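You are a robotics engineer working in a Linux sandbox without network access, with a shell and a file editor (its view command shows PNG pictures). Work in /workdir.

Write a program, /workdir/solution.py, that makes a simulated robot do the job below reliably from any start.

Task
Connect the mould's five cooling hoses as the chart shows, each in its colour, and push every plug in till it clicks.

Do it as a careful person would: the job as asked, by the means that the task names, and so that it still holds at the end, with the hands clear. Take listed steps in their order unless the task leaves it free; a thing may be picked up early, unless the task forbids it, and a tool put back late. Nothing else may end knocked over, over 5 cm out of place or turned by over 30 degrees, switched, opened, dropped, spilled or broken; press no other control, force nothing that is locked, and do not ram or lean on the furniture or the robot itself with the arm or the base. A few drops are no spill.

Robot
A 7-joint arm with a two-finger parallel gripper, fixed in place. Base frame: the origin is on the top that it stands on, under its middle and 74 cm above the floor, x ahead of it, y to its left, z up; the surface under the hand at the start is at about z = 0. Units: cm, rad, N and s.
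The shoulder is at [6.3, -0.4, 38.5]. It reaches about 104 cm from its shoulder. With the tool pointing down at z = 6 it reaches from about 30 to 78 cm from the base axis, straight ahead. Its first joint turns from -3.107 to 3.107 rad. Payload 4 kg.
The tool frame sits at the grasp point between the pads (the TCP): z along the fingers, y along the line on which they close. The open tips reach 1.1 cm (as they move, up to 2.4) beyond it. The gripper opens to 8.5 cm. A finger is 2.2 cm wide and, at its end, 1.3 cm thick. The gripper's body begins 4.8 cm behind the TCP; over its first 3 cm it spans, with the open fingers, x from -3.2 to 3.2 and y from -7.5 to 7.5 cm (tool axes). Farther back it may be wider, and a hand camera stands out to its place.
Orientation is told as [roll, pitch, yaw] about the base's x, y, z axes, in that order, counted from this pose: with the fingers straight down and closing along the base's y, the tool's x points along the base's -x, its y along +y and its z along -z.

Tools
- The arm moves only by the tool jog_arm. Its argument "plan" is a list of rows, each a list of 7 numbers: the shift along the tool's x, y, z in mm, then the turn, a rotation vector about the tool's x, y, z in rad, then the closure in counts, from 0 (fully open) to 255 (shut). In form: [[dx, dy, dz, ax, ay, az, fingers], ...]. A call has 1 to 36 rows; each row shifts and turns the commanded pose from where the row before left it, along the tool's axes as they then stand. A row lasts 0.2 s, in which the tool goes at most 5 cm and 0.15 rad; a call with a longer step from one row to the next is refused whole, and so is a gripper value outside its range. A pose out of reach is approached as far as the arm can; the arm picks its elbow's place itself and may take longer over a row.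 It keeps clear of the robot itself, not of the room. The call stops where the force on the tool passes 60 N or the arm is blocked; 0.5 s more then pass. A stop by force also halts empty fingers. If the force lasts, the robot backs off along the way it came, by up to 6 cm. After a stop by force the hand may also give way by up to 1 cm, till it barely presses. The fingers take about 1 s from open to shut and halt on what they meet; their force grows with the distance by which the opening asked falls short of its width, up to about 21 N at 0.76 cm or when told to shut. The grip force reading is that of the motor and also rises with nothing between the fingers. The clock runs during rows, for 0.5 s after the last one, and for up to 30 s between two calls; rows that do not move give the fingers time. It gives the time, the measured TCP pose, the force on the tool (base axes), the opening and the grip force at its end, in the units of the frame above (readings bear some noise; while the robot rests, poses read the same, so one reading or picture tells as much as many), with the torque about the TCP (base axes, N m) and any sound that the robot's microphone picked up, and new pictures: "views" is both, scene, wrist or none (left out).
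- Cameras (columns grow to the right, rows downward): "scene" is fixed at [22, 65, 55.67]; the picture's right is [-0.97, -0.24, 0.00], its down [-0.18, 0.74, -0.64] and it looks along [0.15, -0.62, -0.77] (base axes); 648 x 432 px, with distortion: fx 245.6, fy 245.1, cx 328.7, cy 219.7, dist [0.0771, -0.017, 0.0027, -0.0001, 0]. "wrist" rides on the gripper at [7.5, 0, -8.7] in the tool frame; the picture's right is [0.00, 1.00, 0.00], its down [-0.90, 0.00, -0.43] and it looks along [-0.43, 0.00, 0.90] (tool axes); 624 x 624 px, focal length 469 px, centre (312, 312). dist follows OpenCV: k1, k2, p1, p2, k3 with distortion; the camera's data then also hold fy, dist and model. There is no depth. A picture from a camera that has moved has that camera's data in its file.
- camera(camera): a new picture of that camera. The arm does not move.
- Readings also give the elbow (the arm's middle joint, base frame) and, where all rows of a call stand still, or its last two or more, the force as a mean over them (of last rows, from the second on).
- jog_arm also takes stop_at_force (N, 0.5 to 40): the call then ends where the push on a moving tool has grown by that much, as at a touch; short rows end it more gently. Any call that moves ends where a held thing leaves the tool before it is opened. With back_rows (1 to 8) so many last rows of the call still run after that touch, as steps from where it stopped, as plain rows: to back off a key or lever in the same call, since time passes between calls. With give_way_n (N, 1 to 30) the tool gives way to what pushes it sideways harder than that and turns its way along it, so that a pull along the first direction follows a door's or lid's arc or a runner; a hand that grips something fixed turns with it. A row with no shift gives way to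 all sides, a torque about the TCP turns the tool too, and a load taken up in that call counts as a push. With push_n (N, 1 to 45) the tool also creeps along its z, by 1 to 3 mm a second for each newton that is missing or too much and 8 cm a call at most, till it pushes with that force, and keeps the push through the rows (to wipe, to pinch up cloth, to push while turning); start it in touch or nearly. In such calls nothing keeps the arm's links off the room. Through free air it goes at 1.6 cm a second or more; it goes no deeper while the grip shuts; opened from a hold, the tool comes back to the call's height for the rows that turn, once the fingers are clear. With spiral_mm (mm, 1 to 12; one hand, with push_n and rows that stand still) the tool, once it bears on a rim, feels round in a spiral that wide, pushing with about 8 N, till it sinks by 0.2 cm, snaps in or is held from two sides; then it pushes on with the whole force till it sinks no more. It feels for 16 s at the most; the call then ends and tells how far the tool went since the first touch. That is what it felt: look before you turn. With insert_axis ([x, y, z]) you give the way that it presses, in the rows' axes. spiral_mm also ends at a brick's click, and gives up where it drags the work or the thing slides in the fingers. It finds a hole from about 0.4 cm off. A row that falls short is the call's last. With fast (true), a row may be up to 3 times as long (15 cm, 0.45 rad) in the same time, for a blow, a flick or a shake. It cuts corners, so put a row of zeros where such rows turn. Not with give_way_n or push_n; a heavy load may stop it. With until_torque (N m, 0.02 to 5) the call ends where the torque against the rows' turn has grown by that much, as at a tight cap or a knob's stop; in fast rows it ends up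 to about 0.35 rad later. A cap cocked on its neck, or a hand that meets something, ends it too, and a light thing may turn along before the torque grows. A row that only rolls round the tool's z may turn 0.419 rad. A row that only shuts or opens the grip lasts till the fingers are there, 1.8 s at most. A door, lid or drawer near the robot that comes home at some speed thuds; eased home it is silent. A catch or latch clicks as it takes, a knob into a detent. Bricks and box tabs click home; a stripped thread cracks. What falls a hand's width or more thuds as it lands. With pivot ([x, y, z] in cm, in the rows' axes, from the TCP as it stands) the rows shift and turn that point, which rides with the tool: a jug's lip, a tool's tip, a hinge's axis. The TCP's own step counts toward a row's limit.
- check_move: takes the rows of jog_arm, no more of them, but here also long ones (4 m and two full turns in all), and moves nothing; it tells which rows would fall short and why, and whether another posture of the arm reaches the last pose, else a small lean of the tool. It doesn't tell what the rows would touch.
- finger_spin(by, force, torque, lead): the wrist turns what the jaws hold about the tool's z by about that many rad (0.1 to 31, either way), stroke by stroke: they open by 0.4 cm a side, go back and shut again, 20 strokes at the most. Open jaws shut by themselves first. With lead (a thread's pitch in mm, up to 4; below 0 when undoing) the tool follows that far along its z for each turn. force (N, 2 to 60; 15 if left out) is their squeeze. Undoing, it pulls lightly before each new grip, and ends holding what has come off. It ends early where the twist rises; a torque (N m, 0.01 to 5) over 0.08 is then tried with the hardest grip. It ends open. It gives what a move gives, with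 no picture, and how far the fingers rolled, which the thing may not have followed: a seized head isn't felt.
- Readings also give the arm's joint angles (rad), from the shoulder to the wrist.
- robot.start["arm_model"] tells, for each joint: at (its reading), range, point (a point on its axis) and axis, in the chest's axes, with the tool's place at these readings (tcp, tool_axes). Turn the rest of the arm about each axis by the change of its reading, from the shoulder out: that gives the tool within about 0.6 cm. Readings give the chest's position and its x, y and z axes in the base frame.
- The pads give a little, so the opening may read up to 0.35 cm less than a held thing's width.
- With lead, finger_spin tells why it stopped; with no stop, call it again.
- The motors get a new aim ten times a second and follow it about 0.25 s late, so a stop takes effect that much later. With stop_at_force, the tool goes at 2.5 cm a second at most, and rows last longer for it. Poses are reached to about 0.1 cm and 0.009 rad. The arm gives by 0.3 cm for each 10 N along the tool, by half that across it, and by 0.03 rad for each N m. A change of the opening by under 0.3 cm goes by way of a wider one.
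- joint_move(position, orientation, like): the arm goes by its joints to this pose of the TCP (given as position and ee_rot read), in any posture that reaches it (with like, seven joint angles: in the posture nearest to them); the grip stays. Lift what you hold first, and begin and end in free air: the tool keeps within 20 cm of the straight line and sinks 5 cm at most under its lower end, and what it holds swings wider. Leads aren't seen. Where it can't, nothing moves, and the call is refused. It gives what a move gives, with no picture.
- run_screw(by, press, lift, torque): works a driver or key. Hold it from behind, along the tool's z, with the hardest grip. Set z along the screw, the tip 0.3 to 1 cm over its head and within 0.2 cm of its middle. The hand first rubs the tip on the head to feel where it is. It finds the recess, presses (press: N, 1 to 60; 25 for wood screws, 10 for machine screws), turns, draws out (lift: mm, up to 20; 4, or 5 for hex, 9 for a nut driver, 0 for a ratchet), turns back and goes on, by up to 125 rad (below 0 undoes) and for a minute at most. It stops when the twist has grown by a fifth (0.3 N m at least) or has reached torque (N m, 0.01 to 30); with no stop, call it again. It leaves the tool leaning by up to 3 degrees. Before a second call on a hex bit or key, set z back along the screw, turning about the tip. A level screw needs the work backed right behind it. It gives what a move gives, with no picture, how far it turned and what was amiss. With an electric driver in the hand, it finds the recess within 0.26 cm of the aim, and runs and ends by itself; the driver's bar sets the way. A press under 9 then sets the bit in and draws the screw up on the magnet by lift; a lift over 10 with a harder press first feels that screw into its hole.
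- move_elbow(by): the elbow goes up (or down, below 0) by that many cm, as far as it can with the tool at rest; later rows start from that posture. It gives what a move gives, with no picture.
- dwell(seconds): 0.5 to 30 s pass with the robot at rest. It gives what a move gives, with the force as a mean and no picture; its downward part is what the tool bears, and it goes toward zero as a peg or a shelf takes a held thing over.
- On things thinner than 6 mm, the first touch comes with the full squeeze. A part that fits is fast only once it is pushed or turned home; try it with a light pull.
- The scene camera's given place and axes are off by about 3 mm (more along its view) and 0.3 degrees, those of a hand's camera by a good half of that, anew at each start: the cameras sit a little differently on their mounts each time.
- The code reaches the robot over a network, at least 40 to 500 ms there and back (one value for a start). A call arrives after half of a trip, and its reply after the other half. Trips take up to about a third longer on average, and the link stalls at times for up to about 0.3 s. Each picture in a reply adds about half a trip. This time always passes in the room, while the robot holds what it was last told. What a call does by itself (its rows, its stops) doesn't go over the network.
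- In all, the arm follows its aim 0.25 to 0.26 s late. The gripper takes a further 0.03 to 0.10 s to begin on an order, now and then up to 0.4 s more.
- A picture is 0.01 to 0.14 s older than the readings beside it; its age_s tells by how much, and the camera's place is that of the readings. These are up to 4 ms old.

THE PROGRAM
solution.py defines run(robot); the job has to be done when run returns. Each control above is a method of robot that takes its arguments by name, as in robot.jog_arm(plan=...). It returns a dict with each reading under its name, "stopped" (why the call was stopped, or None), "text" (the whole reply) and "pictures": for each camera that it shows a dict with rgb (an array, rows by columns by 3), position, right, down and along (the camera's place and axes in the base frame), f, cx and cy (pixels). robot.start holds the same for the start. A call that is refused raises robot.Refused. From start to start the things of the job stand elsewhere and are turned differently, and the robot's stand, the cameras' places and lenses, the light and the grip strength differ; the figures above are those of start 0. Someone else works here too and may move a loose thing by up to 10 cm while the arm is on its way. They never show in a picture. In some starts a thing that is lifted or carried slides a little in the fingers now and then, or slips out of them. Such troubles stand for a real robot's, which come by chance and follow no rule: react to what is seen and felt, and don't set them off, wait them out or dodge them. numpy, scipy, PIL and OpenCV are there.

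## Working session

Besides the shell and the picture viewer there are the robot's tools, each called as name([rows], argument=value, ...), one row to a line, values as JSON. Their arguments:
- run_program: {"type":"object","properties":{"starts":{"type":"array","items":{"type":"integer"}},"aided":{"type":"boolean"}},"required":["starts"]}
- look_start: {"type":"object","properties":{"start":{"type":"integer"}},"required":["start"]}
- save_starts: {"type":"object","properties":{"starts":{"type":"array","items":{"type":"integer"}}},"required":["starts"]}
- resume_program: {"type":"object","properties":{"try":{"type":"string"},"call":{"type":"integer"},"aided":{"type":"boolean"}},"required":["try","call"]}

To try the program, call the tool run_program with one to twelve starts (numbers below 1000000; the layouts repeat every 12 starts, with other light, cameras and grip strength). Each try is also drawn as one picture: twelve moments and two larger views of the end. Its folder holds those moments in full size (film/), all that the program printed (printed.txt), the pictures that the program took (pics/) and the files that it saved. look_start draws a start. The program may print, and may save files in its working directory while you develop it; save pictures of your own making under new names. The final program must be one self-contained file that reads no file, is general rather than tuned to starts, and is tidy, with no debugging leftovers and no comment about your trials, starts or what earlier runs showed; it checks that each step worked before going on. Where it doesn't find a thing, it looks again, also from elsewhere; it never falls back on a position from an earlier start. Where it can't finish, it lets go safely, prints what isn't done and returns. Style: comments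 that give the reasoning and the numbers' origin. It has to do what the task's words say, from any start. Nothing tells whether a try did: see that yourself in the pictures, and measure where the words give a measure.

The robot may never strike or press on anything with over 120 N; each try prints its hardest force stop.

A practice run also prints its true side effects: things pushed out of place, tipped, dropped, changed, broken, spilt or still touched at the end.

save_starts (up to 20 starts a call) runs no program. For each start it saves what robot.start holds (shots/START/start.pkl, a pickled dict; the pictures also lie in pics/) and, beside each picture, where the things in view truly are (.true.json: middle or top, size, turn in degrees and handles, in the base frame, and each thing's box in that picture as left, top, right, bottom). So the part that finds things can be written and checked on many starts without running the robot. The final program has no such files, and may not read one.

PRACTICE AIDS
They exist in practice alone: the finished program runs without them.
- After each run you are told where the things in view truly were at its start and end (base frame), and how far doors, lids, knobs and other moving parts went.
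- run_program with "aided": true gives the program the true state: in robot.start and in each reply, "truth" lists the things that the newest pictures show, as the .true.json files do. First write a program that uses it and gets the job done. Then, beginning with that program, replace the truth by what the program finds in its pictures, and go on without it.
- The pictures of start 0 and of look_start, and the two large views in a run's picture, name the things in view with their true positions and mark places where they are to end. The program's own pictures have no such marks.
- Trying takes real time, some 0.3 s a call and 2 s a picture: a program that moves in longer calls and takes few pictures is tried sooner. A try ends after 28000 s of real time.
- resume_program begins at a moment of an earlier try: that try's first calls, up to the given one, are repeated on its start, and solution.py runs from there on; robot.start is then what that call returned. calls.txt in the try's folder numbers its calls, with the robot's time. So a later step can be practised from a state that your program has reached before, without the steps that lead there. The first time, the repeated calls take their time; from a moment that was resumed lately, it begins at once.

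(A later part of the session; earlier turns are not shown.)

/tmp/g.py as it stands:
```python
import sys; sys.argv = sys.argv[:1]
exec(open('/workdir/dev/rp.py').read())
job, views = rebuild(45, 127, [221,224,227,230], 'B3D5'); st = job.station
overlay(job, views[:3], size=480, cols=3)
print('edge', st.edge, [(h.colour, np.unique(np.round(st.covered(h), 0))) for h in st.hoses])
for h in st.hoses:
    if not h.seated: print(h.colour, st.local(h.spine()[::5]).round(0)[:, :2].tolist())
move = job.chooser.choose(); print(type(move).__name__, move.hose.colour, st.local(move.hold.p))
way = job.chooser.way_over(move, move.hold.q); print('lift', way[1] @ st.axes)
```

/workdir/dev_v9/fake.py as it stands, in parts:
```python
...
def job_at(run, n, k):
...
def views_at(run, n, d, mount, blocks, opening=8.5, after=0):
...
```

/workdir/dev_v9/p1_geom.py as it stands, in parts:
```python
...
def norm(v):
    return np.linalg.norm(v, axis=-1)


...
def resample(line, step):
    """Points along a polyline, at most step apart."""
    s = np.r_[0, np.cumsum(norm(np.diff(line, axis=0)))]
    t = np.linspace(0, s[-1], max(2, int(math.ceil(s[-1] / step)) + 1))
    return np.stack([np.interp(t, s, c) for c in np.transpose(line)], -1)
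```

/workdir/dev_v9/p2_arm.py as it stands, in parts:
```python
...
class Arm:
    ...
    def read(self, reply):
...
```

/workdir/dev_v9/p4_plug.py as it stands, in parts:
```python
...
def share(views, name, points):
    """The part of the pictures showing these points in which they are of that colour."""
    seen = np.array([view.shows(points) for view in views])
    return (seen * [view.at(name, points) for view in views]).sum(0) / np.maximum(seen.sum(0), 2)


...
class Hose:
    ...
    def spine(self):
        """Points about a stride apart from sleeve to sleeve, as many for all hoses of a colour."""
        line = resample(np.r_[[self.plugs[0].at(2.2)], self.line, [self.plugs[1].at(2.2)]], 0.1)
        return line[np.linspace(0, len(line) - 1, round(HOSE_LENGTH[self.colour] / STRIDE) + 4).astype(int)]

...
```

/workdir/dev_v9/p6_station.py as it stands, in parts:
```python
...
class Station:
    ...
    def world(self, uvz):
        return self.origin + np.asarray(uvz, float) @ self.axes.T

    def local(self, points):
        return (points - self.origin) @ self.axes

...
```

```bash
cd /workdir; cat dev/p1*.py | sed -n 1,80p; cat dev/fake.py; cat dev/dbg.py
```

```text
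"""Connect the mould's five cooling hoses as the chart shows.

The hand camera finds the sockets, the plugs and the run of each hose, anew before
every move. A plug is taken with the fingers leaning towards its tip, so that it can
be stood upright over its socket with the hose leaving freely behind it. It is pushed
in till it clicks and then tried with a light pull. A hose whose plugs can't be taken
as they lie is first laid down elsewhere.

Units are cm, rad and N. Holds and ways are compared by a "price": one unit is about
1.7 rad of joint travel, or 0.5 cm less room for the hand than is wanted. The weights
in a price only rank what is possible; what would collide has an infinite price.
"""
import contextlib
import itertools
import math
from collections import Counter, namedtuple

import cv2
import numpy as np
from scipy.optimize import least_squares
from scipy.spatial import cKDTree
from scipy.spatial.transform import Rotation

# ---------------------------------------------------------------- the job

# The lines printed on the chart, in working order. The hand works from the bench's front, so
# the hoses of the back row go in first, then the one that crosses the rows, then the front row.
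STAGES = ((("blue", "B", "3"), ("red", "D", "5")),
          (("red", "C", "2"),),
          (("blue", "A", "6"), ("black", "4", "1")))
CHART = [line for stage in STAGES for line in stage]
COLOURS = ("red", "blue", "black")

# Sizes of the parts, measured with the hand camera.
HOSE_LENGTH = {"red": 50.0, "blue": 42.0, "black": 26.0}  # between the plugs
HOSE_RADIUS = 0.4
# With one plug seated, the hose arches over and the other plug comes to rest about this far
# from it, dipping by this angle. It follows from the hose's length and stiffness.
TAIL = {"red": (40.0, 0.0), "blue": (31.0, 0.4), "black": (15.0, 1.5)}
ARCH_TOP = 28.0  # about the height to which a connected hose rises
PLUG_LENGTH, SLEEVE_END, HEX_END = 5.4, 3.1, 4.0  # counted from the hose's end
SLEEVE_RADIUS, HEX_RADIUS, NIPPLE_RADIUS = 0.75, 0.85, 0.4
BORE_RADIUS, SOCKET_RADIUS = 0.42, 1.0
# Socket mouths in their block's frame: u along the bench away from the manifold,
# v across it to the front, z over the bench.
MOULD = {"5": (-5.5, -2.8, 10.3), "3": (0.5, -2.8, 10.3), "2": (5.5, -2.8, 10.3),
         "6": (-5.5, 2.8, 10.3), "4": (0.5, 2.8, 10.3), "1": (5.5, 2.8, 10.3)}
MANIFOLD = {"D": (-2.8, -2.8, 7.8), "B": (2.8, -2.8, 7.8),
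            "C": (-2.8, 2.8, 7.8), "A": (2.8, 2.8, 7.8)}

UP = np.array([0.0, 0.0, 1.0])
FINGERS_DOWN = np.diag([-1.0, 1.0, -1.0])  # the tool's axes at roll = pitch = yaw = 0
WIDE = 8.5  # the gripper's full opening


class Stuck(Exception):
    """A step can't be done from here; the message says which."""


class NoWay(Stuck):
    """The arm can't get to a place; it hasn't run into anything."""


class Caught(Stuck):
    """A held hose doesn't come along."""


def unit(v):
    v = np.asarray(v, float)
    return v / (np.linalg.norm(v, axis=-1, keepdims=True) + 1e-12)


def norm(v):
    return np.linalg.norm(v, axis=-1)


def dot(a, b):
    return np.sum(np.multiply(a, b), axis=-1)


exec(open('/workdir/dev/off.py').read())
import traceback
class Fake:
    class Refused(Exception): pass
    def __init__(s, start, q):
        s.start = start; s.kin = Kinematics(start); s.q = np.array(q); s.op = 8.5; s.trail = []; s.n = 0
    def reply(s, **k):
        p, R = s.kin.forward(s.q)[:2]; s.n += 1
        return {'position': p, 'ee_rot': Rotation.from_matrix(R @ FINGERS_DOWN).as_euler('xyz'), 'joint angles': s.q, 'opening': s.op, 'wrist_force': [0, 0, 0], 'stopped': None, 'time': 0, **k}
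    def joint_move(s, position, orientation, like):
        R = Rotation.from_euler('xyz', orientation).as_matrix() @ FINGERS_DOWN
        q = s.kin.solve(np.array([position]), R[None], np.array([like]), 10)[0][0]
        s.trail += list(np.linspace(s.q, q, 8)); s.q = q; return s.reply()
    def dwell(s, seconds): return s.reply()
    def jog_arm(s, plan, **o):
        p, R = s.kin.forward(s.q)[:2]
        for r in plan:
            p = p + R @ np.array(r[:3]) / 10; R = R @ spin(r[3:6]); s.q = s.kin.solve(p[None], R[None], s.q[None], 6)[0][0]; s.trail.append(s.q)
        s.op = max(1.47, 8.55 * (1 - plan[-1][6] / 255)); return s.reply()
def run_dir(run, n): return '/workdir/runs/%03d_start%d' % (run, n)
def start_dict(n):
    return pickle.load(open(f'/workdir/shots/{n if os.path.exists(f"/workdir/shots/{n}") else n % 12}/start.pkl', 'rb'))
def job_at(run, n, k):
    d = pickle.load(open(run_dir(run, n) + '/survey%02d.pkl' % k, 'rb'))
    rb = Fake(start_dict(n), d['q']); job = Job(rb); st = job.station; job.arm.read(rb.reply())
    S = d['sockets']; o, ax, yaw = d['frame']; m = np.mean([S[x] for x in 'ABCD'], 0); e = S['A'] - S['C'] + S['B'] - S['D']
    st.furnish(np.r_[o[:2], yaw], np.r_[m[:2], math.atan2(e[1], e[0])]); st.sockets = S; st.mount.error = d['error']
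    st.hoses = [Hose(h[0], [Plug(**p) for p in h[1]], *h[2:]) for h in d['hoses']]
    name = None
    for l in open(run_dir(run, n) + '/log.txt'):
        if l.startswith('CONNECT'): name = l.split()[3]
        if l.startswith(('  push', '  poke')) and 'snap' in l: st.home.add(name)
        if l.startswith('survey %d ' % k): break
    st.home = d.get('home', st.home); st.edge = d.get('edge', 26.5); job.d = d
    return job
_pics = {}
def views_at(run, n, d, mount, blocks, opening=8.5, after=0):
    if (run, n) not in _pics:
        fs = sorted(glob.glob(run_dir(run, n) + '/pics/*wrist.json'), key=lambda f: int(os.path.basename(f).split('_')[0]))
        _pics[run, n] = fs, np.array([json.load(open(f))['position'] for f in fs]), np.array([json.load(open(f)).get('age_s', 0) for f in fs])
    fs, P, A = _pics[run, n]; out = []
    for k, e in enumerate(d['eyes']):
        far = norm(P - e[:3]) + (np.abs(A - d['ages'][k]) if d.get('ages') and d['ages'][k] is not None else 0)
        i = far.argmin(); v = View(loadpic(fs[i]), mount, opening); v.hide_behind(blocks); v.file = fs[i]; out.append(v)
    return out

import pickle, time, sys
np.set_printoptions(precision=2, suppress=True, linewidth=200)
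LOG = open('log.txt', 'a') if __name__ != 'offline' else sys.stdout
DEBUG = {'n': 0, 'truth': []}
def log(*a):
    print(*a, file=LOG, flush=True)
def log_reply(arm, reply):
    DEBUG['calls'] = DEBUG.get('calls', 0) + 1
    if arm.heard and 'snap' not in arm.heard: log('HEARD', arm.heard, 'at', reply['time'])
    if arm.stopped and 'force on the tool changed' not in arm.stopped: log('STOPPED', arm.stopped, 'at', reply['time'])
    DEBUG['t'] = reply['time']
def log_scene(job):
    if __name__ == 'offline': return
    DEBUG['s'] = DEBUG.get('s', 0) + 1
    cv2.imwrite('scene%02d.jpg' % DEBUG['s'], job.arm.robot.camera(camera='scene')['pictures']['scene']['rgb'][..., ::-1]); log('  scene', DEBUG['s'], 't %.0f' % DEBUG['t'])
def _true(job):
    r = job.arm.robot.camera(camera='wrist') if 'truth' in job.arm.robot.start else {}
    T = r.get('truth', []); out = []
    C = [np.array(x['centre']) for x in T if x['name'] == 'hose plug']
    E = [np.array(e) for t in T if t['name'].endswith(' hose') for e in t['corners']]
    for c in C:
        e = min(E, key=lambda e: abs(norm(c - e) - 2.5)) if E else c
        out.append((c, unit(c - e)))
    return out
def log_plug(job, what, seen, before, views):
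    T = _true(job); R = job.arm.R; s = ''
    DEBUG['k'] = DEBUG.get('k', 0) + 1
    if __name__ != 'offline': pickle.dump(dict(T=T, p=job.arm.p, R=R, before=before.__dict__, seen=seen.__dict__, eyes=[np.r_[v.given[0], v.given[1].ravel()] for v in views], ages=[v.age for v in views], error=job.station.mount.error, opening=job.arm.opening, blocks=job.station.blocks.boxes), open('%s%02d.pkl' % (what, DEBUG['k']), 'wb'))
    if T:
        c, d = min(T, key=lambda t: norm(t[0] - seen.at(2.7))); s = f'true err {R.T @ (seen.at(2.7) - c)} axis {R.T @ (seen.axis - d)}'
    log(' ', what, 'score %.2f' % seen.score, 'moved', R.T @ (seen.at(2.7) - before.at(2.7)), R.T @ (seen.axis - before.axis), s)
def log_hoses(st, views):
    DEBUG['n'] += 1
    log('survey', DEBUG['n'], len(views), 'views', 't %.0f' % DEBUG['t'], 'cpu %.0f' % time.process_time())
    for h in st.hoses:
        log('   ', h.colour, '%.2f' % h.price + ('' if h.shown == 1 else ' shown %.2f' % h.shown), *[p.socket or f'{np.round(st.local(p.at(2.7))).astype(int)} {p.score:.2f}' for p in h.plugs], 'top %.0f' % h.line[:, 2].max())
    ims = []
    for v in views[:12]:
        im = (np.clip(v.rgb, 0, 1) * 255).astype(np.uint8).copy()
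        for i, h in enumerate(st.hoses):
            col = [(0, 255, 0), (255, 255, 0), (255, 0, 255), (0, 255, 255), (255, 255, 255)][i % 5]
            cv2.polylines(im, [np.int32(v.project(h.line) * 8)], False, col, 1, cv2.LINE_AA, 3)
            for p in h.plugs: cv2.arrowedLine(im, *[tuple(map(int, x)) for x in v.project(p.at(np.array([0, 5.4])))], col, 1, cv2.LINE_AA, tipLength=.3)
        ims.append(cv2.resize(im, (480, 480), interpolation=cv2.INTER_AREA))
    while len(ims) % 4: ims.append(0 * ims[0])
    if __name__ != 'offline' and ims:
        cv2.imwrite('survey%02d.jpg' % DEBUG['n'], np.vstack([np.hstack(ims[i:i + 4]) for i in range(0, len(ims), 4)])[..., ::-1])
        pickle.dump(dict(hoses=[(h.line, [p.__dict__ for p in h.plugs], h.price, h.shown) for h in st.hoses], eyes=[np.r_[v.given[0], v.given[1].ravel()] for v in views], ages=[v.age for v in views], error=st.mount.error, sockets=st.sockets, q=st.arm.q, home=st.home, edge=st.edge, blocks=st.blocks.boxes, frame=(st.origin, st.axes, st.yaw)), open('survey%02d.pkl' % DEBUG['n'], 'wb'))
```

```bash
cd /workdir; export OMP_NUM_THREADS=1; ls runs | tr '\n' ' ' | cut -c1-200; ls -d runs/04* | tr '\n' ' '; du -sh runs; df -h . | tail -1; time python3 /tmp/g.py
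```

```text
003_start0 004_start0 005_start0 006_start0 007_start0 008_start0 008_start8 009_start1 009_start10 009_start11 009_start2 009_start3 009_start4 009_start5 009_start6 009_start7 009_start9 010_start10
runs/041_start100 runs/041_start101 runs/041_start102 runs/041_start103 runs/041_start104 runs/041_start105 runs/041_start106 runs/041_start107 runs/041_start96 runs/041_start97 runs/041_start98 runs/041_start99 runs/042_start108 runs/042_start109 runs/042_start110 runs/042_start111 runs/042_start112 runs/042_start113 runs/042_start114 runs/042_start115 runs/042_start116 runs/042_start117 runs/042_start118 runs/042_start119 runs/043_start114 runs/044_start10 runs/045_start120 runs/045_start121 runs/045_start122 runs/045_start123 runs/045_start124 runs/045_start125 runs/045_start126 runs/045_start127 runs/045_start128 runs/045_start129 runs/045_start130 runs/045_start131 7.3G	runs
/dev/vda        252G  8.7G   73G  11% /
calibrate 44 44 rms 0.15 err [-0.08  0.25  0.19] [-1.27  3.    0.34] dz -0.02
survey 1 7 views t 0 cpu 16
    red 0.19 [-45  14   1] 0.89 [8 8 1] 0.90 top 2
    red 0.15 [-42   9   1] 0.85 [13 14  1] 0.86 top 1
    blue 0.19 [-37  20   1] 0.85 [ 9 15  1] 0.86 top 1
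    blue 0.17 [-26  24   1] 0.84 [20 22  1] 0.80 top 1
    black 0.30 [-28   9   1] 0.73 [3 9 1] 0.54 top 1
survey 2 4 views t 0 cpu 25
    red 0.41 D 5 top 31
    red 0.24 [-45  14   1] 0.60 [ 8 10  1] 0.91 top 1
    blue 0.37 B 3 top 26
    blue 0.22 [-39  20   1] 0.76 [ 7 14  1] 0.87 top 1
    black 0.23 [-28   9   1] 0.73 [3 9 1] 0.80 top 1
edge 24.18588952385433 [('red', array([], dtype=float64)), ('red', array([22., 23., 24., 25., 26., 39., 40., 41., 42.])), ('blue', array([], dtype=float64)), ('blue', array([17., 18., 19., 34., 35., 36.])), ('black', array([], dtype=float64))]
red [[-45.0, 14.0], [-37.0, 15.0], [-30.0, 16.0], [-23.0, 16.0], [-15.0, 16.0], [-8.0, 15.0], [-0.0, 14.0], [6.0, 11.0]]
blue [[-39.0, 20.0], [-32.0, 18.0], [-25.0, 17.0], [-17.0, 15.0], [-10.0, 15.0], [-3.0, 15.0], [5.0, 14.0]]
black [[-28.0, 9.0], [-20.0, 9.0], [-13.0, 9.0], [-5.0, 9.0], [2.0, 9.0]]
  prove red 1 2 least 9.3 risk 2.9 total 9.3
  shift red price 0.8 2.3 turn 7 rise 36 [-42.64  13.93   2.73] -> [-28.95  14.     3.01] haul 1 [39.9 -0.  31.9] extra 2.0 tilt 0.70
  shift red price 0.9 2.5 turn 8 rise 36 [-41.12  14.14   2.73] -> [-41.45  20.     3.01] haul 2 [38.4 -0.  46.4] extra 0.3 tilt 0.70
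  shift red price 0.9 2.4 turn 6 rise 36 [-36.67  14.76   2.73] -> [-36.95  17.     3.01] haul 5 [33.9  0.  41.9] extra 0.3 tilt 0.70
Shift red [-36.67  14.76   2.73]
lift [ 0.  0. 36.]
real	0m40.401s
user	0m39.416s
sys	0m0.966s
```

```bash
cd /workdir; cat dev/off.py; ls v | head; ls runs/045_start127 runs/045_start127/film; grep -n camera runs/045_start127/calls.txt | sed -n 28,60p | cut -c1-100
```

```text
import glob, os, json, types
__name__ = 'offline'
for f in ['p1_geom.py', 'dbg.py'] + sorted(glob.glob('/workdir/dev/p[2-9]*.py')):
    exec(compile(open(os.path.join('/workdir/dev', f)).read(), f, 'exec'))
def loadpic(f):
    f = f.replace('.png', '').replace('.json', '')
    d = json.load(open(f + '.json')); d = {k: (np.array(v) if isinstance(v, list) else v) for k, v in d.items()}
    d['rgb'] = cv2.imread(f + '.png')[..., ::-1].copy(); return d
def start_of(n):
    s = pickle.load(open(f'/workdir/shots/{n}/start.pkl', 'rb')); a = Arm(types.SimpleNamespace(start=s))
    return a, Mount(a, s['pictures']['wrist'])
def survey_dir(n): return glob.glob(f'/workdir/runs/00[89]_start{n}')[0]
def survey_pics(n): return [loadpic(f) for f in sorted(glob.glob(survey_dir(n) + '/pics/*wrist.png'))[1:]]
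def save(name, ims, cols):
    ims = list(ims)
    while len(ims) % cols: ims.append(np.zeros_like(ims[0]))
    cv2.imwrite('/workdir/v/' + name, np.vstack([np.hstack(ims[i:i + cols]) for i in range(0, len(ims), cols)])[..., ::-1])
STA = pickle.load(open('/workdir/dev/station.pkl', 'rb'))
def blocks_of(n):
    mo = STA[n][1]; Rm = spin(UP * mo[2]); o = np.r_[mo[:2], 0]; r = Room(); r.boxes = r.boxes[:1]
    r.add(o + Rm @ [0.7, 0, 4.15], (11.7, 5.8, 4.15), mo[2]); r.add(o + Rm @ [-25, 0, 2.9], (5.6, 5, 2.9), mo[2]); return r.boxes
def true_plugs(T):
    out = []
    for t in T:
        if t['name'].endswith(' hose'):
            for e in np.unique(np.array(t['corners']), axis=0):
                c = [np.array(x['centre']) for x in T if x['name'] == 'hose plug']
                c = sorted(c, key=lambda x: abs(norm(x - e) - 2.5))
                if c and abs(norm(c[0] - e) - 2.5) < 0.2: out.append(Plug(t['name'].split()[0], c[0] - 2.7 * unit(c[0] - e), c[0] - e))
    return out
def draw(v, hoses, size=480):
    im = (np.clip(v.rgb, 0, 1) * 255).astype(np.uint8).copy()
    for i, h in enumerate(hoses):
        col = [(0, 255, 0), (255, 255, 0), (255, 0, 255), (0, 255, 255), (255, 255, 255)][i % 5]
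        cv2.polylines(im, [np.int32(v.project(h.line) * 8)], False, col, 1, cv2.LINE_AA, 3)
        for p in h.plugs: cv2.arrowedLine(im, *[tuple(map(int, x)) for x in v.project(p.at(np.array([0, 5.4])))], col, 1, cv2.LINE_AA, tipLength=.3)
    return cv2.resize(im, (size, size), interpolation=cv2.INTER_AREA)
def check(hoses, TT, tol=.5):
    T = []
    for tt in TT:
        for q in true_plugs(tt):
            if all(q.apart(x) > .3 for x in T): T.append(q)
    pl = [p for h in hoses for p in h.plugs]
    for q in T:
        p = min(pl, key=lambda p: p.apart(q))
        if p.apart(q) > tol: print('  OFF', q.colour, q.at(2.7), p.colour, '%.2f' % p.score, p.at(2.7) - q.at(2.7), '%.0f deg' % np.degrees(np.arccos(min(1, p.axis @ q.axis))))
    C = [(t['name'][:-5], np.array(t['centre'])) for tt in TT for t in tt if t['name'].endswith(' hose')]
    print('  ', [(h.colour, round(float(h.price), 2), [round(float(p.score), 2) for p in h.plugs], round(float(min(norm(resample(h.line, .2) - c).min() for k, c in C if k == h.colour)), 2)) for h in hoses])
a.jpg
a.png
b.png
b1.jpg
b2.jpg
b3.jpg
m.png
scenes0.png
scenes1.png
wrists0.png
runs/045_start127:
calls.txt
film
film.png
pics
printed.txt
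solution.py

runs/045_start127/film:
00_0s.png
01_43s.png
02_92s.png
03_153s.png
04_223s.png
05_334s.png
06_465s.png
07_663s.png
08_912s.png
09_1073s.png
10_1267s.png
11_1416s.png
164:164 423.6 s camera
179:179 459.9 s camera
182:182 465.1 s camera
184:184 471.4 s camera
188:188 478.0 s camera
193:193 495.8 s camera
196:196 499.4 s camera
206:206 519.5 s camera
221:221 558.2 s camera
224:224 562.9 s camera
227:227 569.1 s camera
230:230 574.2 s camera
263:263 683.3 s camera
266:266 688.6 s camera
268:268 694.4 s camera
272:272 701.0 s camera
275:275 708.0 s camera
278:278 712.8 s camera
282:282 723.7 s camera
286:286 735.2 s camera
288:288 737.7 s camera
297:297 758.5 s camera
312:312 793.1 s camera
315:315 798.4 s camera
317:317 804.2 s camera
321:321 811.1 s camera
324:324 817.5 s camera
327:327 822.4 s camera
333:333 835.0 s camera
339:339 846.8 s camera
342:342 850.7 s camera
352:352 871.2 s camera
367:367 913.0 s camera
```

View /workdir/v/a.png

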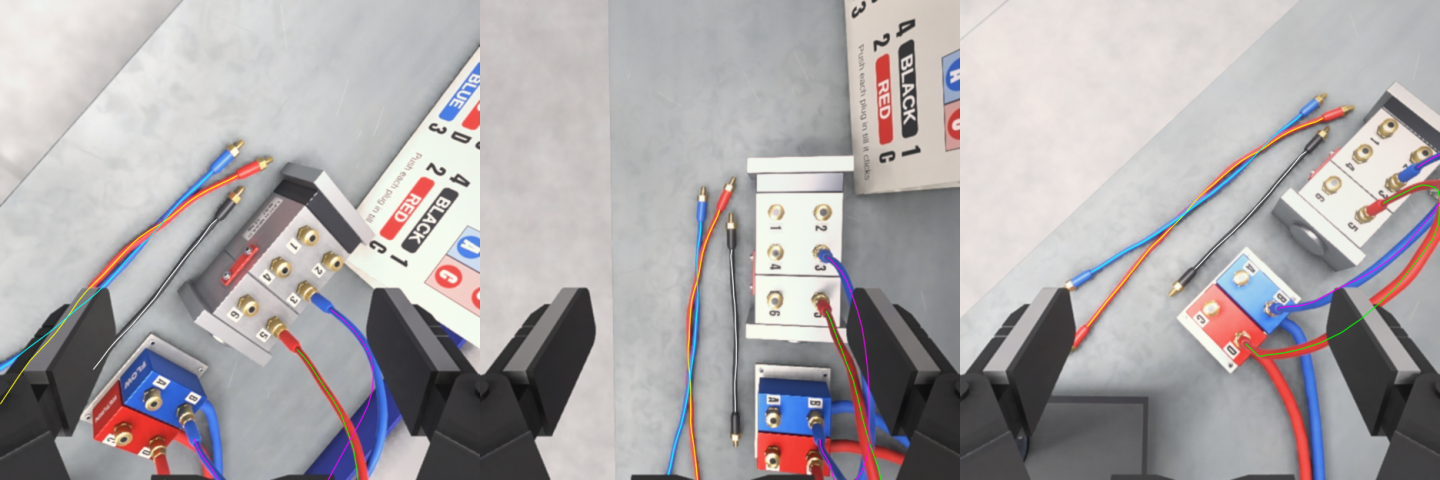

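```bash
cd /workdir; export OMP_NUM_THREADS=1; cat > /tmp/k.py <<'EOF'
exec(open('/workdir/dev/fake.py').read())
import sys
def cross(a, b):
    A, B = resample(a.spine(), .3), resample(b.spine(), .3); d, j = cKDTree(A[:, :2]).query(B[:, :2]); k = np.flatnonzero(d < .4)
    return [(.3 * j[g].mean(), (B[g, 2] - A[j[g], 2]).mean(), .3 * g.mean()) for g in (np.split(k, np.flatnonzero(np.diff(k) > 8) + 1) if len(k) else ())]
for run in map(int, sys.argv[1:]):
  for d in sorted(glob.glob('/workdir/runs/%03d_start*' % run), key=lambda d: int(d.split('start')[1]) % 12):
    n = int(d.split('start')[1]); k = 0; last = ''
    for l in open(d + '/log.txt'):
        if l.startswith('survey '): k = int(l.split()[1])
        if l.startswith('  shift'): last = l
        if l.startswith('SHIFT') and 'haul' in last and n % 12 != 9:
            st = job_at(run, n, k).station
            try: s2 = job_at(run, n, k + 1).station
            except Exception: continue
            was = st.world(np.array(last.split('[')[1].split(']')[0].split(), float)); to = np.array(last.split('[')[2].split(']')[0].split(), float)
            X = min([h for h in st.hoses if h.colour == l.split()[1] and not h.seated], key=lambda h: norm(h.spine() - was).min())
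            A = resample(X.spine(), .3); s0 = .3 * norm(A - was).argmin(); out = []
            for Y in st.hoses:
                if Y is X or Y.seated: continue
                c = cross(X, Y)
                if not any(z > -.2 for _, z, _ in c): continue
                C = [h for h in s2.hoses if h.colour == Y.colour and not h.seated]
                f = lambda h: min(norm(h.spine() - Y.spine()).max(), norm(h.spine()[::-1] - Y.spine()).max())
                Y2 = min(C, key=f) if C else None
                out.append('%s d=%s moved %s vmax %.0f->%s' % (Y.colour, ','.join('%.0f(%+.1f)' % (abs(s - s0), z) for s, z, _ in c), Y2 and '%.0f' % f(Y2), st.local(Y.spine())[:, 1].max(), Y2 and '%.0f' % s2.local(Y2.spine())[:, 1].max()))
            C = [h for h in s2.hoses if h.colour == X.colour and not h.seated]; X2 = min(C, key=lambda h: norm(s2.local(h.spine()) - to).min()) if C else None
            print(run, 'L%d' % (n % 12), ''.join(sorted(st.home)), X.colour, 'rise', last.split('rise')[1].split()[0], 'lane %.0f' % to[1], X2 and 'got %.0f..%.0f' % (s2.local(X2.spine())[:, 1].min(), s2.local(X2.spine())[:, 1].max()), '|', '; '.join(out))
EOF
python3 /tmp/k.py 35 36 41
```

```text
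35 L2 3B red rise 5 lane 21 got 15..26 | blue d=31(-0.1) moved 1 vmax 18->18
35 L2 35BD red rise 5 lane 20 got 19..21 | blue d=23(+0.8) moved 5 vmax 18->18
35 L3 235BCD black rise 5 lane 17 got 17..23 | 
35 L5 235BCD blue rise 5 lane 20 got 15..20 | black d=22(+0.3) moved 1 vmax 9->8
35 L8 35BD red rise 5 lane 23 got 23..27 | black d=23(+0.3) moved 9 vmax 10->18
35 L11  blue rise 5 lane 20 got 20..21 | 
36 L1 5D blue rise 5 lane 17 got 17..20 | red d=16(+1.7) moved 9 vmax 27->18; blue d=16(+0.1) moved 9 vmax 26->19
36 L1 5D blue rise 5 lane 20 got 20..22 | 
36 L1 35BD red rise 5 lane 17 got 11..17 | blue d=12(+0.7),37(+0.6) moved 2 vmax 21->22
36 L2 35BD red rise 5 lane 17 got 17..18 | blue d=23(+0.6) moved 2 vmax 18->18
36 L3 235BCD blue rise 5 lane 17 got 17..20 | black d=31(+0.4),25(+0.4) moved 7 vmax 11->8
36 L4 35BD red rise 5 lane 14 got 14..17 | blue d=26(+0.8) moved 10 vmax 17->19
36 L5 35BD red rise 5 lane 14 got 13..14 | blue d=25(+0.6) moved 7 vmax 18->12
36 L5 235BCD blue rise 5 lane 17 got 14..17 | black d=25(-0.2) moved 2 vmax 9->7
36 L6 35BD red rise 5 lane 14 got 12..14 | black d=28(+0.6) moved 8 vmax 17->10
36 L7 3B red rise 5 lane 20 got 19..20 | red d=34(+0.9) moved 9 vmax 16->17
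36 L7 35BD red rise 5 lane 20 got 17..20 | blue d=25(+0.4) moved 5 vmax 20->20
36 L8 35BD red rise 5 lane 20 got 19..21 | black d=22(+0.2) moved 7 vmax 10->14
36 L11  blue rise 5 lane 20 got 20..21 | 
41 L0  blue rise 25 lane 17 got 16..17 | blue d=30(+0.5) moved 3 vmax 26->26
41 L0 35BD red rise 36 lane 14 got 14..16 | blue d=23(+0.4) moved 4 vmax 26->26
41 L1 5D blue rise 32 lane 17 got 17..25 | red d=24(+0.7) moved 4 vmax 27->24
41 L1 5D blue rise 36 lane 14 got 12..16 | red d=18(+0.7) moved 4 vmax 24->19; blue d=12(+0.1) moved 9 vmax 25->16
41 L1 35BD red rise 25 lane 20 got 19..20 | blue d=37(+0.4) moved 2 vmax 16->18
41 L2 35BD red rise 36 lane 20 got 19..20 | blue d=23(-0.1) moved 5 vmax 18->13
41 L3 235BCD blue rise 33 lane 17 got 16..17 | black d=30(+0.6) moved 2 vmax 11->11
41 L4 35BD red rise 36 lane 14 got 11..14 | blue d=21(+0.6) moved 7 vmax 17->18
41 L5 35BD red rise 36 lane 14 got 12..15 | blue d=26(+0.6) moved 2 vmax 19->18
41 L5 35BD red rise 32 lane 14 got 14..15 | 
41 L5 235BCD blue rise 34 lane 17 got 13..17 | black d=23(+0.7) moved 5 vmax 9->8
41 L6 35BD red rise 36 lane 14 got 8..18 | black d=28(+0.2) moved 4 vmax 17->14
41 L7 3B red rise 30 lane 20 got 14..27 | red d=35(+0.9) moved 2 vmax 16->16
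41 L7 35BD red rise 36 lane 20 got 18..20 | blue d=20(+0.4),35(-0.2) moved 17 vmax 20->30
41 L8 35BD red rise 36 lane 20 got 17..20 | black d=24(+0.2) moved 2 vmax 10->9
41 L11  blue rise 5 lane 20 got 20..21 | 
```

```bash
cd /workdir; export OMP_NUM_THREADS=1; sed -n 1,120p dev/p3*.py; cat > /tmp/m.py <<'EOF'
exec(open('/workdir/dev/fake.py').read())
import sys
nm = lambda st, h: ('k' if h.colour == 'black' else h.colour[0]) + '%.0f' % st.local(h.spine())[:, 1].mean()
for run in map(int, sys.argv[1:]):
  for d in sorted(glob.glob('/workdir/runs/%03d_start*' % run), key=lambda d: int(d.split('start')[1]) % 12):
    n = int(d.split('start')[1])
    for k in (1, 3, 5):
        job = job_at(run, n, k); st = job.station; views = None; out = []
        for a, b in itertools.combinations([h for h in st.hoses if h.seated < 2], 2):
            A, B = resample(a.spine(), .3), resample(b.spine(), .3); dd, j = cKDTree(A[:, :2]).query(B[:, :2]); kk = np.flatnonzero((dd < .4) & (np.abs(B[:, 2] - A[j, 2]) < 2.5))
            for g in np.split(kk, np.flatnonzero(np.diff(kk) > 8) + 1) if len(kk) else ():
                views = views or views_at(run, n, job.d, st.mount, st.blocks.boxes)
                e = share(views, b.colour, B[g]).mean() - share(views, a.colour, A[j[g]]).mean()
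                out.append('%s>%s@%.0f dz %+.1f e %+.2f' % (nm(st, b), nm(st, a), st.local(B[g])[:, 0].mean(), (B[g, 2] - A[j[g], 2]).mean(), e))
        if out: print('L%d' % (n % 12), k, ' | '.join(out))
EOF
time python3 /tmp/m.py 41
```

```text
# ---------------------------------------------------------------- pictures

def ramp(x, zero, one):
    """0 at zero, 1 at one, and linear between."""
    return np.clip((x - zero) / (one - zero), 0, 1)


def lookup(image, uv):
    """Bilinear values of an image at pixel positions; 0 outside it."""
    # remap takes no more than 32767 positions to a row, so they are folded into rows of 1024.
    flat = np.zeros((-(-uv[..., 0].size // 1024) * 1024, 2), np.float32)
    flat[:uv[..., 0].size] = np.clip(uv.reshape(-1, 2), -9, 9999)
    values = cv2.remap(image, flat.reshape(-1, 1024, 2), None, cv2.INTER_LINEAR)
    return values.reshape(len(flat), -1)[:uv[..., 0].size].reshape(uv.shape[:-1] + image.shape[2:])


class View:
    """A picture of the hand camera: its place, and how much each pixel is of each colour."""

    def __init__(self, picture, mount, opening):
        self.given = (np.array(picture["position"], float), Rotation.from_matrix(
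            np.column_stack([picture["right"], picture["down"], picture["along"]])).as_matrix())
        self.f = picture["f"]
        self.age = picture.get("age_s")  # DEBUG
        self.centre = np.array([picture["cx"], picture["cy"]]) - 0.5
        self.size = np.array(picture["rgb"].shape[1::-1])
        self.correct(mount.error)
        self.open, self.sight = self.clear_of_fingers(mount, opening), None
        rgb = cv2.GaussianBlur(picture["rgb"].astype(np.float32), (0, 0), 0.6) / 255
        # The bench is grey, so the weakly coloured pixels tell the cast and the exposure.
        top = rgb.max(2)
        grey = (top - rgb.min(2) < 0.22 * top) & (top > 0.2) & (top < 0.95) & (self.open > 0)
        cast = np.median(rgb[grey], axis=0) if grey.sum() > 500 else np.full(3, 0.6, np.float32)
        self.rgb = np.minimum(rgb * (cast.mean() / cast), np.maximum(rgb, cast.mean() / cast.max()))
        r, g, b = np.moveaxis(self.rgb, -1, 0)
        # Colours are ratios to the strongest channel, so that shade doesn't change them. Each ramp
        # lies between the value of the grey steel and that of the thing's own surface.
        top = self.rgb.max(2) + 0.04
        red = ramp((r - np.maximum(g, b)) / top, 0.22, 0.46)
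        blue = ramp((b - r) / top, 0.26, 0.52)
        brass = ramp((np.minimum(r, 1.15 * g) - b) / top, 0.09, 0.26) * ramp(g / (r + 0.01), 0.5, 0.66)
        black = ramp(top / cast.mean(), 0.74, 0.5) * (1 - np.maximum(np.maximum(red, blue), brass))
        self.maps = {"red": red, "blue": blue, "black": black, "brass": brass}
        for name, image in self.maps.items():
            self.maps[name] = (image * self.open).astype(np.float32)
        # Brass as round blobs, with the highlights on it filled in.
        filled = cv2.morphologyEx(self.maps["brass"], cv2.MORPH_CLOSE, np.ones((7, 7)))
        self.maps["fitting"] = cv2.GaussianBlur(filled, (0, 0), 2.5)

    def correct(self, error):
        """Set the camera's place from the given one and the mount's error."""
        eye, axes = self.given
        self.eye, self.axes = eye + axes @ error[:3], axes @ spin(error[3:])

    def clear_of_fingers(self, mount, opening):
        """1 where the fingers leave the picture free; all of it if the opening is None."""
        mask = np.ones(self.size[::-1], np.uint8)
        balls = HAND_BALLS[:0] if opening is None else np.r_[finger_balls(opening), HAND_BALLS[:2]]
        for (x, y, depth), radius in zip((balls[:, :3] - mount.place) @ mount.axes, balls[:, 3]):
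            if depth > 4:
                u, v = self.centre + self.f * np.array([x, y]) / depth
                cv2.circle(mask, (int(u), int(v)), int(self.f * (radius + 0.4) / depth), 0, -1)
        return mask.astype(np.float32)

    def depth(self, points):
        return (points - self.eye) @ self.axes[:, 2]

    def project(self, points):
        local = (points - self.eye) @ self.axes
        return self.centre + self.f * local[..., :2] / np.maximum(local[..., 2:], 1.0)

    def rays(self, uv):
        xy = (np.asarray(uv, float) - self.centre) / self.f
        return unit(np.concatenate([xy, np.ones_like(xy[..., :1])], -1) @ self.axes.T)

    def on_level(self, uv, z):
        ray = self.rays(uv)
        return self.eye + ray * (z - self.eye[2]) / np.minimum(ray[..., 2:], -0.05)

    def at(self, name, points):
        return lookup(self.maps[name], self.project(points))

    def hide_behind(self, blocks):
        """Note for each pixel how deep the camera sees before it meets one of the blocks."""
        rays = self.rays(np.stack(np.meshgrid(*(np.arange(1, n, 3) for n in self.size)), -1))
        far = np.full(rays.shape[:2], 999.0)
        for centre, half, axes, _ in blocks:
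            faces = (np.array([-half, half]) - (self.eye - centre) @ axes) / (rays @ axes + 1e-9)[..., None, :]
            enter, leave = faces.min(-2).max(-1), faces.max(-2).min(-1)
            far = np.where((enter < leave) & (enter > 0), np.minimum(far, enter), far)
        self.sight = cv2.resize((far * (rays @ self.axes[:, 2])).astype(np.float32), tuple(self.size),
                                interpolation=cv2.INTER_NEAREST)

    def shows(self, points, uv=None):
        """1 for points that are in the picture and not hidden by a finger or a block."""
        uv = self.project(points) if uv is None else uv
        seen = lookup(self.open, uv)
        return seen if self.sight is None else seen * (self.depth(points) < lookup(self.sight, uv) + 0.3)


class Mount:
    """Where the camera sits on the tool, and the error of that: a shift and a turn."""

    def __init__(self, arm, picture):
        self.place = arm.R.T @ (np.array(picture["position"]) - arm.p)
        axes = np.column_stack([picture["right"], picture["down"], picture["along"]])
        self.axes = Rotation.from_matrix(arm.R.T @ axes).as_matrix()
        self.error = np.zeros(6)

    def poses(self, eyes, targets, downs):
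        """Tool poses that aim the camera at the targets, the picture's foot towards downs."""
        along = unit(targets - eyes)
        down = across(downs, along)
        R = np.stack([np.cross(down, along), down, along + 0 * down], -1) @ self.axes.T
        return eyes - R @ self.place, R


# ---------------------------------------------------------------- the sockets

L0 1 b24>r23@-24 dz +0.3 e +0.97 | b24>b18@-33 dz +0.5 e -0.06
L0 3 b23>r23@-18 dz +0.9 e +0.77
L0 5 b23>r23@-19 dz +0.8 e +0.90
L1 1 r13>r17@-20 dz +0.6 e +0.00 | b22>r17@1 dz -1.3 e -0.86 | b21>r17@2 dz -0.8 e -0.94 | b21>b22@1 dz +0.5 e -0.19
L1 3 b22>r17@1 dz -1.6 e -0.81 | b21>r17@2 dz -0.7 e -0.98 | b21>b22@-0 dz +1.1 e +0.14
L1 5 b13>r12@-7 dz +0.5 e +0.89 | b15>r12@0 dz +0.5 e +0.99 | b15>b13@-22 dz -0.7 e +0.02
L2 1 b14>r12@-19 dz -0.5 e -0.92 | b14>r16@-3 dz +0.6 e +0.99
L2 3 b14>r12@-20 dz -0.5 e -0.96 | b14>r16@-3 dz +0.2 e +0.86
L2 5 b14>r16@-3 dz -0.1 e +0.94
L3 1 k8>b8@-9 dz +0.4 e +0.61
L3 3 k8>b8@-9 dz +0.6 e +0.67
L3 5 k8>b8@-9 dz +0.2 e +0.73
L4 1 b12>r13@-7 dz +0.6 e +0.83 | k10>b12@-1 dz -0.1 e -0.99
L4 3 r13>r5@1 dz -0.9 e +0.00 | b12>r5@-2 dz -1.9 e -0.35 | k10>r5@-2 dz -2.2 e -0.94 | b12>r13@-8 dz -0.1 e +1.00 | k10>b12@-2 dz -0.2 e -0.57
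L4 5 b12>r13@-7 dz -0.1 e +0.99 | k10>b12@-2 dz -0.3 e -0.96
L5 1 r12>r12@-10 dz -1.1 e -0.01 | b10>r12@-8 dz -1.0 e -0.82 | b10>r12@-7 dz +0.5 e +0.12 | k8>b10@3 dz -0.0 e +0.71
L5 3 r12>r12@-9 dz +0.7 e +0.06 | b11>r12@-7 dz +0.1 e -0.24 | b11>r12@-8 dz -0.9 e -0.74 | k8>b11@3 dz +0.0 e +0.86
L5 5 b11>r12@-7 dz +0.3 e +0.92 | k8>b11@3 dz +0.5 e +0.75
L6 1 k12>r13@-13 dz +0.3 e +0.42 | k12>b17@-23 dz +0.7 e +0.42
L6 3 k13>r13@-13 dz +0.7 e +0.30 | k13>b17@-23 dz +0.5 e +0.43
L6 5 k13>r13@-13 dz +0.5 e +0.45 | b17>b8@0 dz -1.3 e +0.02 | k13>b17@-24 dz +0.8 e +0.33
L7 1 r14>r11@-1 dz +1.0 e +0.00 | b16>r14@-6 dz -0.1 e -0.97 | b16>r14@-19 dz +0.6 e +0.99
L7 3 r14>r11@-1 dz +0.9 e +0.00 | b16>r14@-20 dz +0.7 e +0.95 | b16>r14@-5 dz -0.7 e -0.92
L7 5 b16>r15@-22 dz +0.6 e +0.68 | b16>r15@-6 dz -0.6 e -0.95 | b16>r10@3 dz -1.0 e -0.73
L8 1 b20>r20@-3 dz -0.7 e -0.94 | k9>r10@-17 dz -0.1 e +0.61
L8 3 k9>r10@-17 dz -0.3 e +0.80
L8 5 k9>r10@-17 dz +0.2 e +0.63
L11 3 b6>b20@-6 dz +1.2 e +0.03
real	0m42.022s
user	0m39.602s
sys	0m2.376s
```

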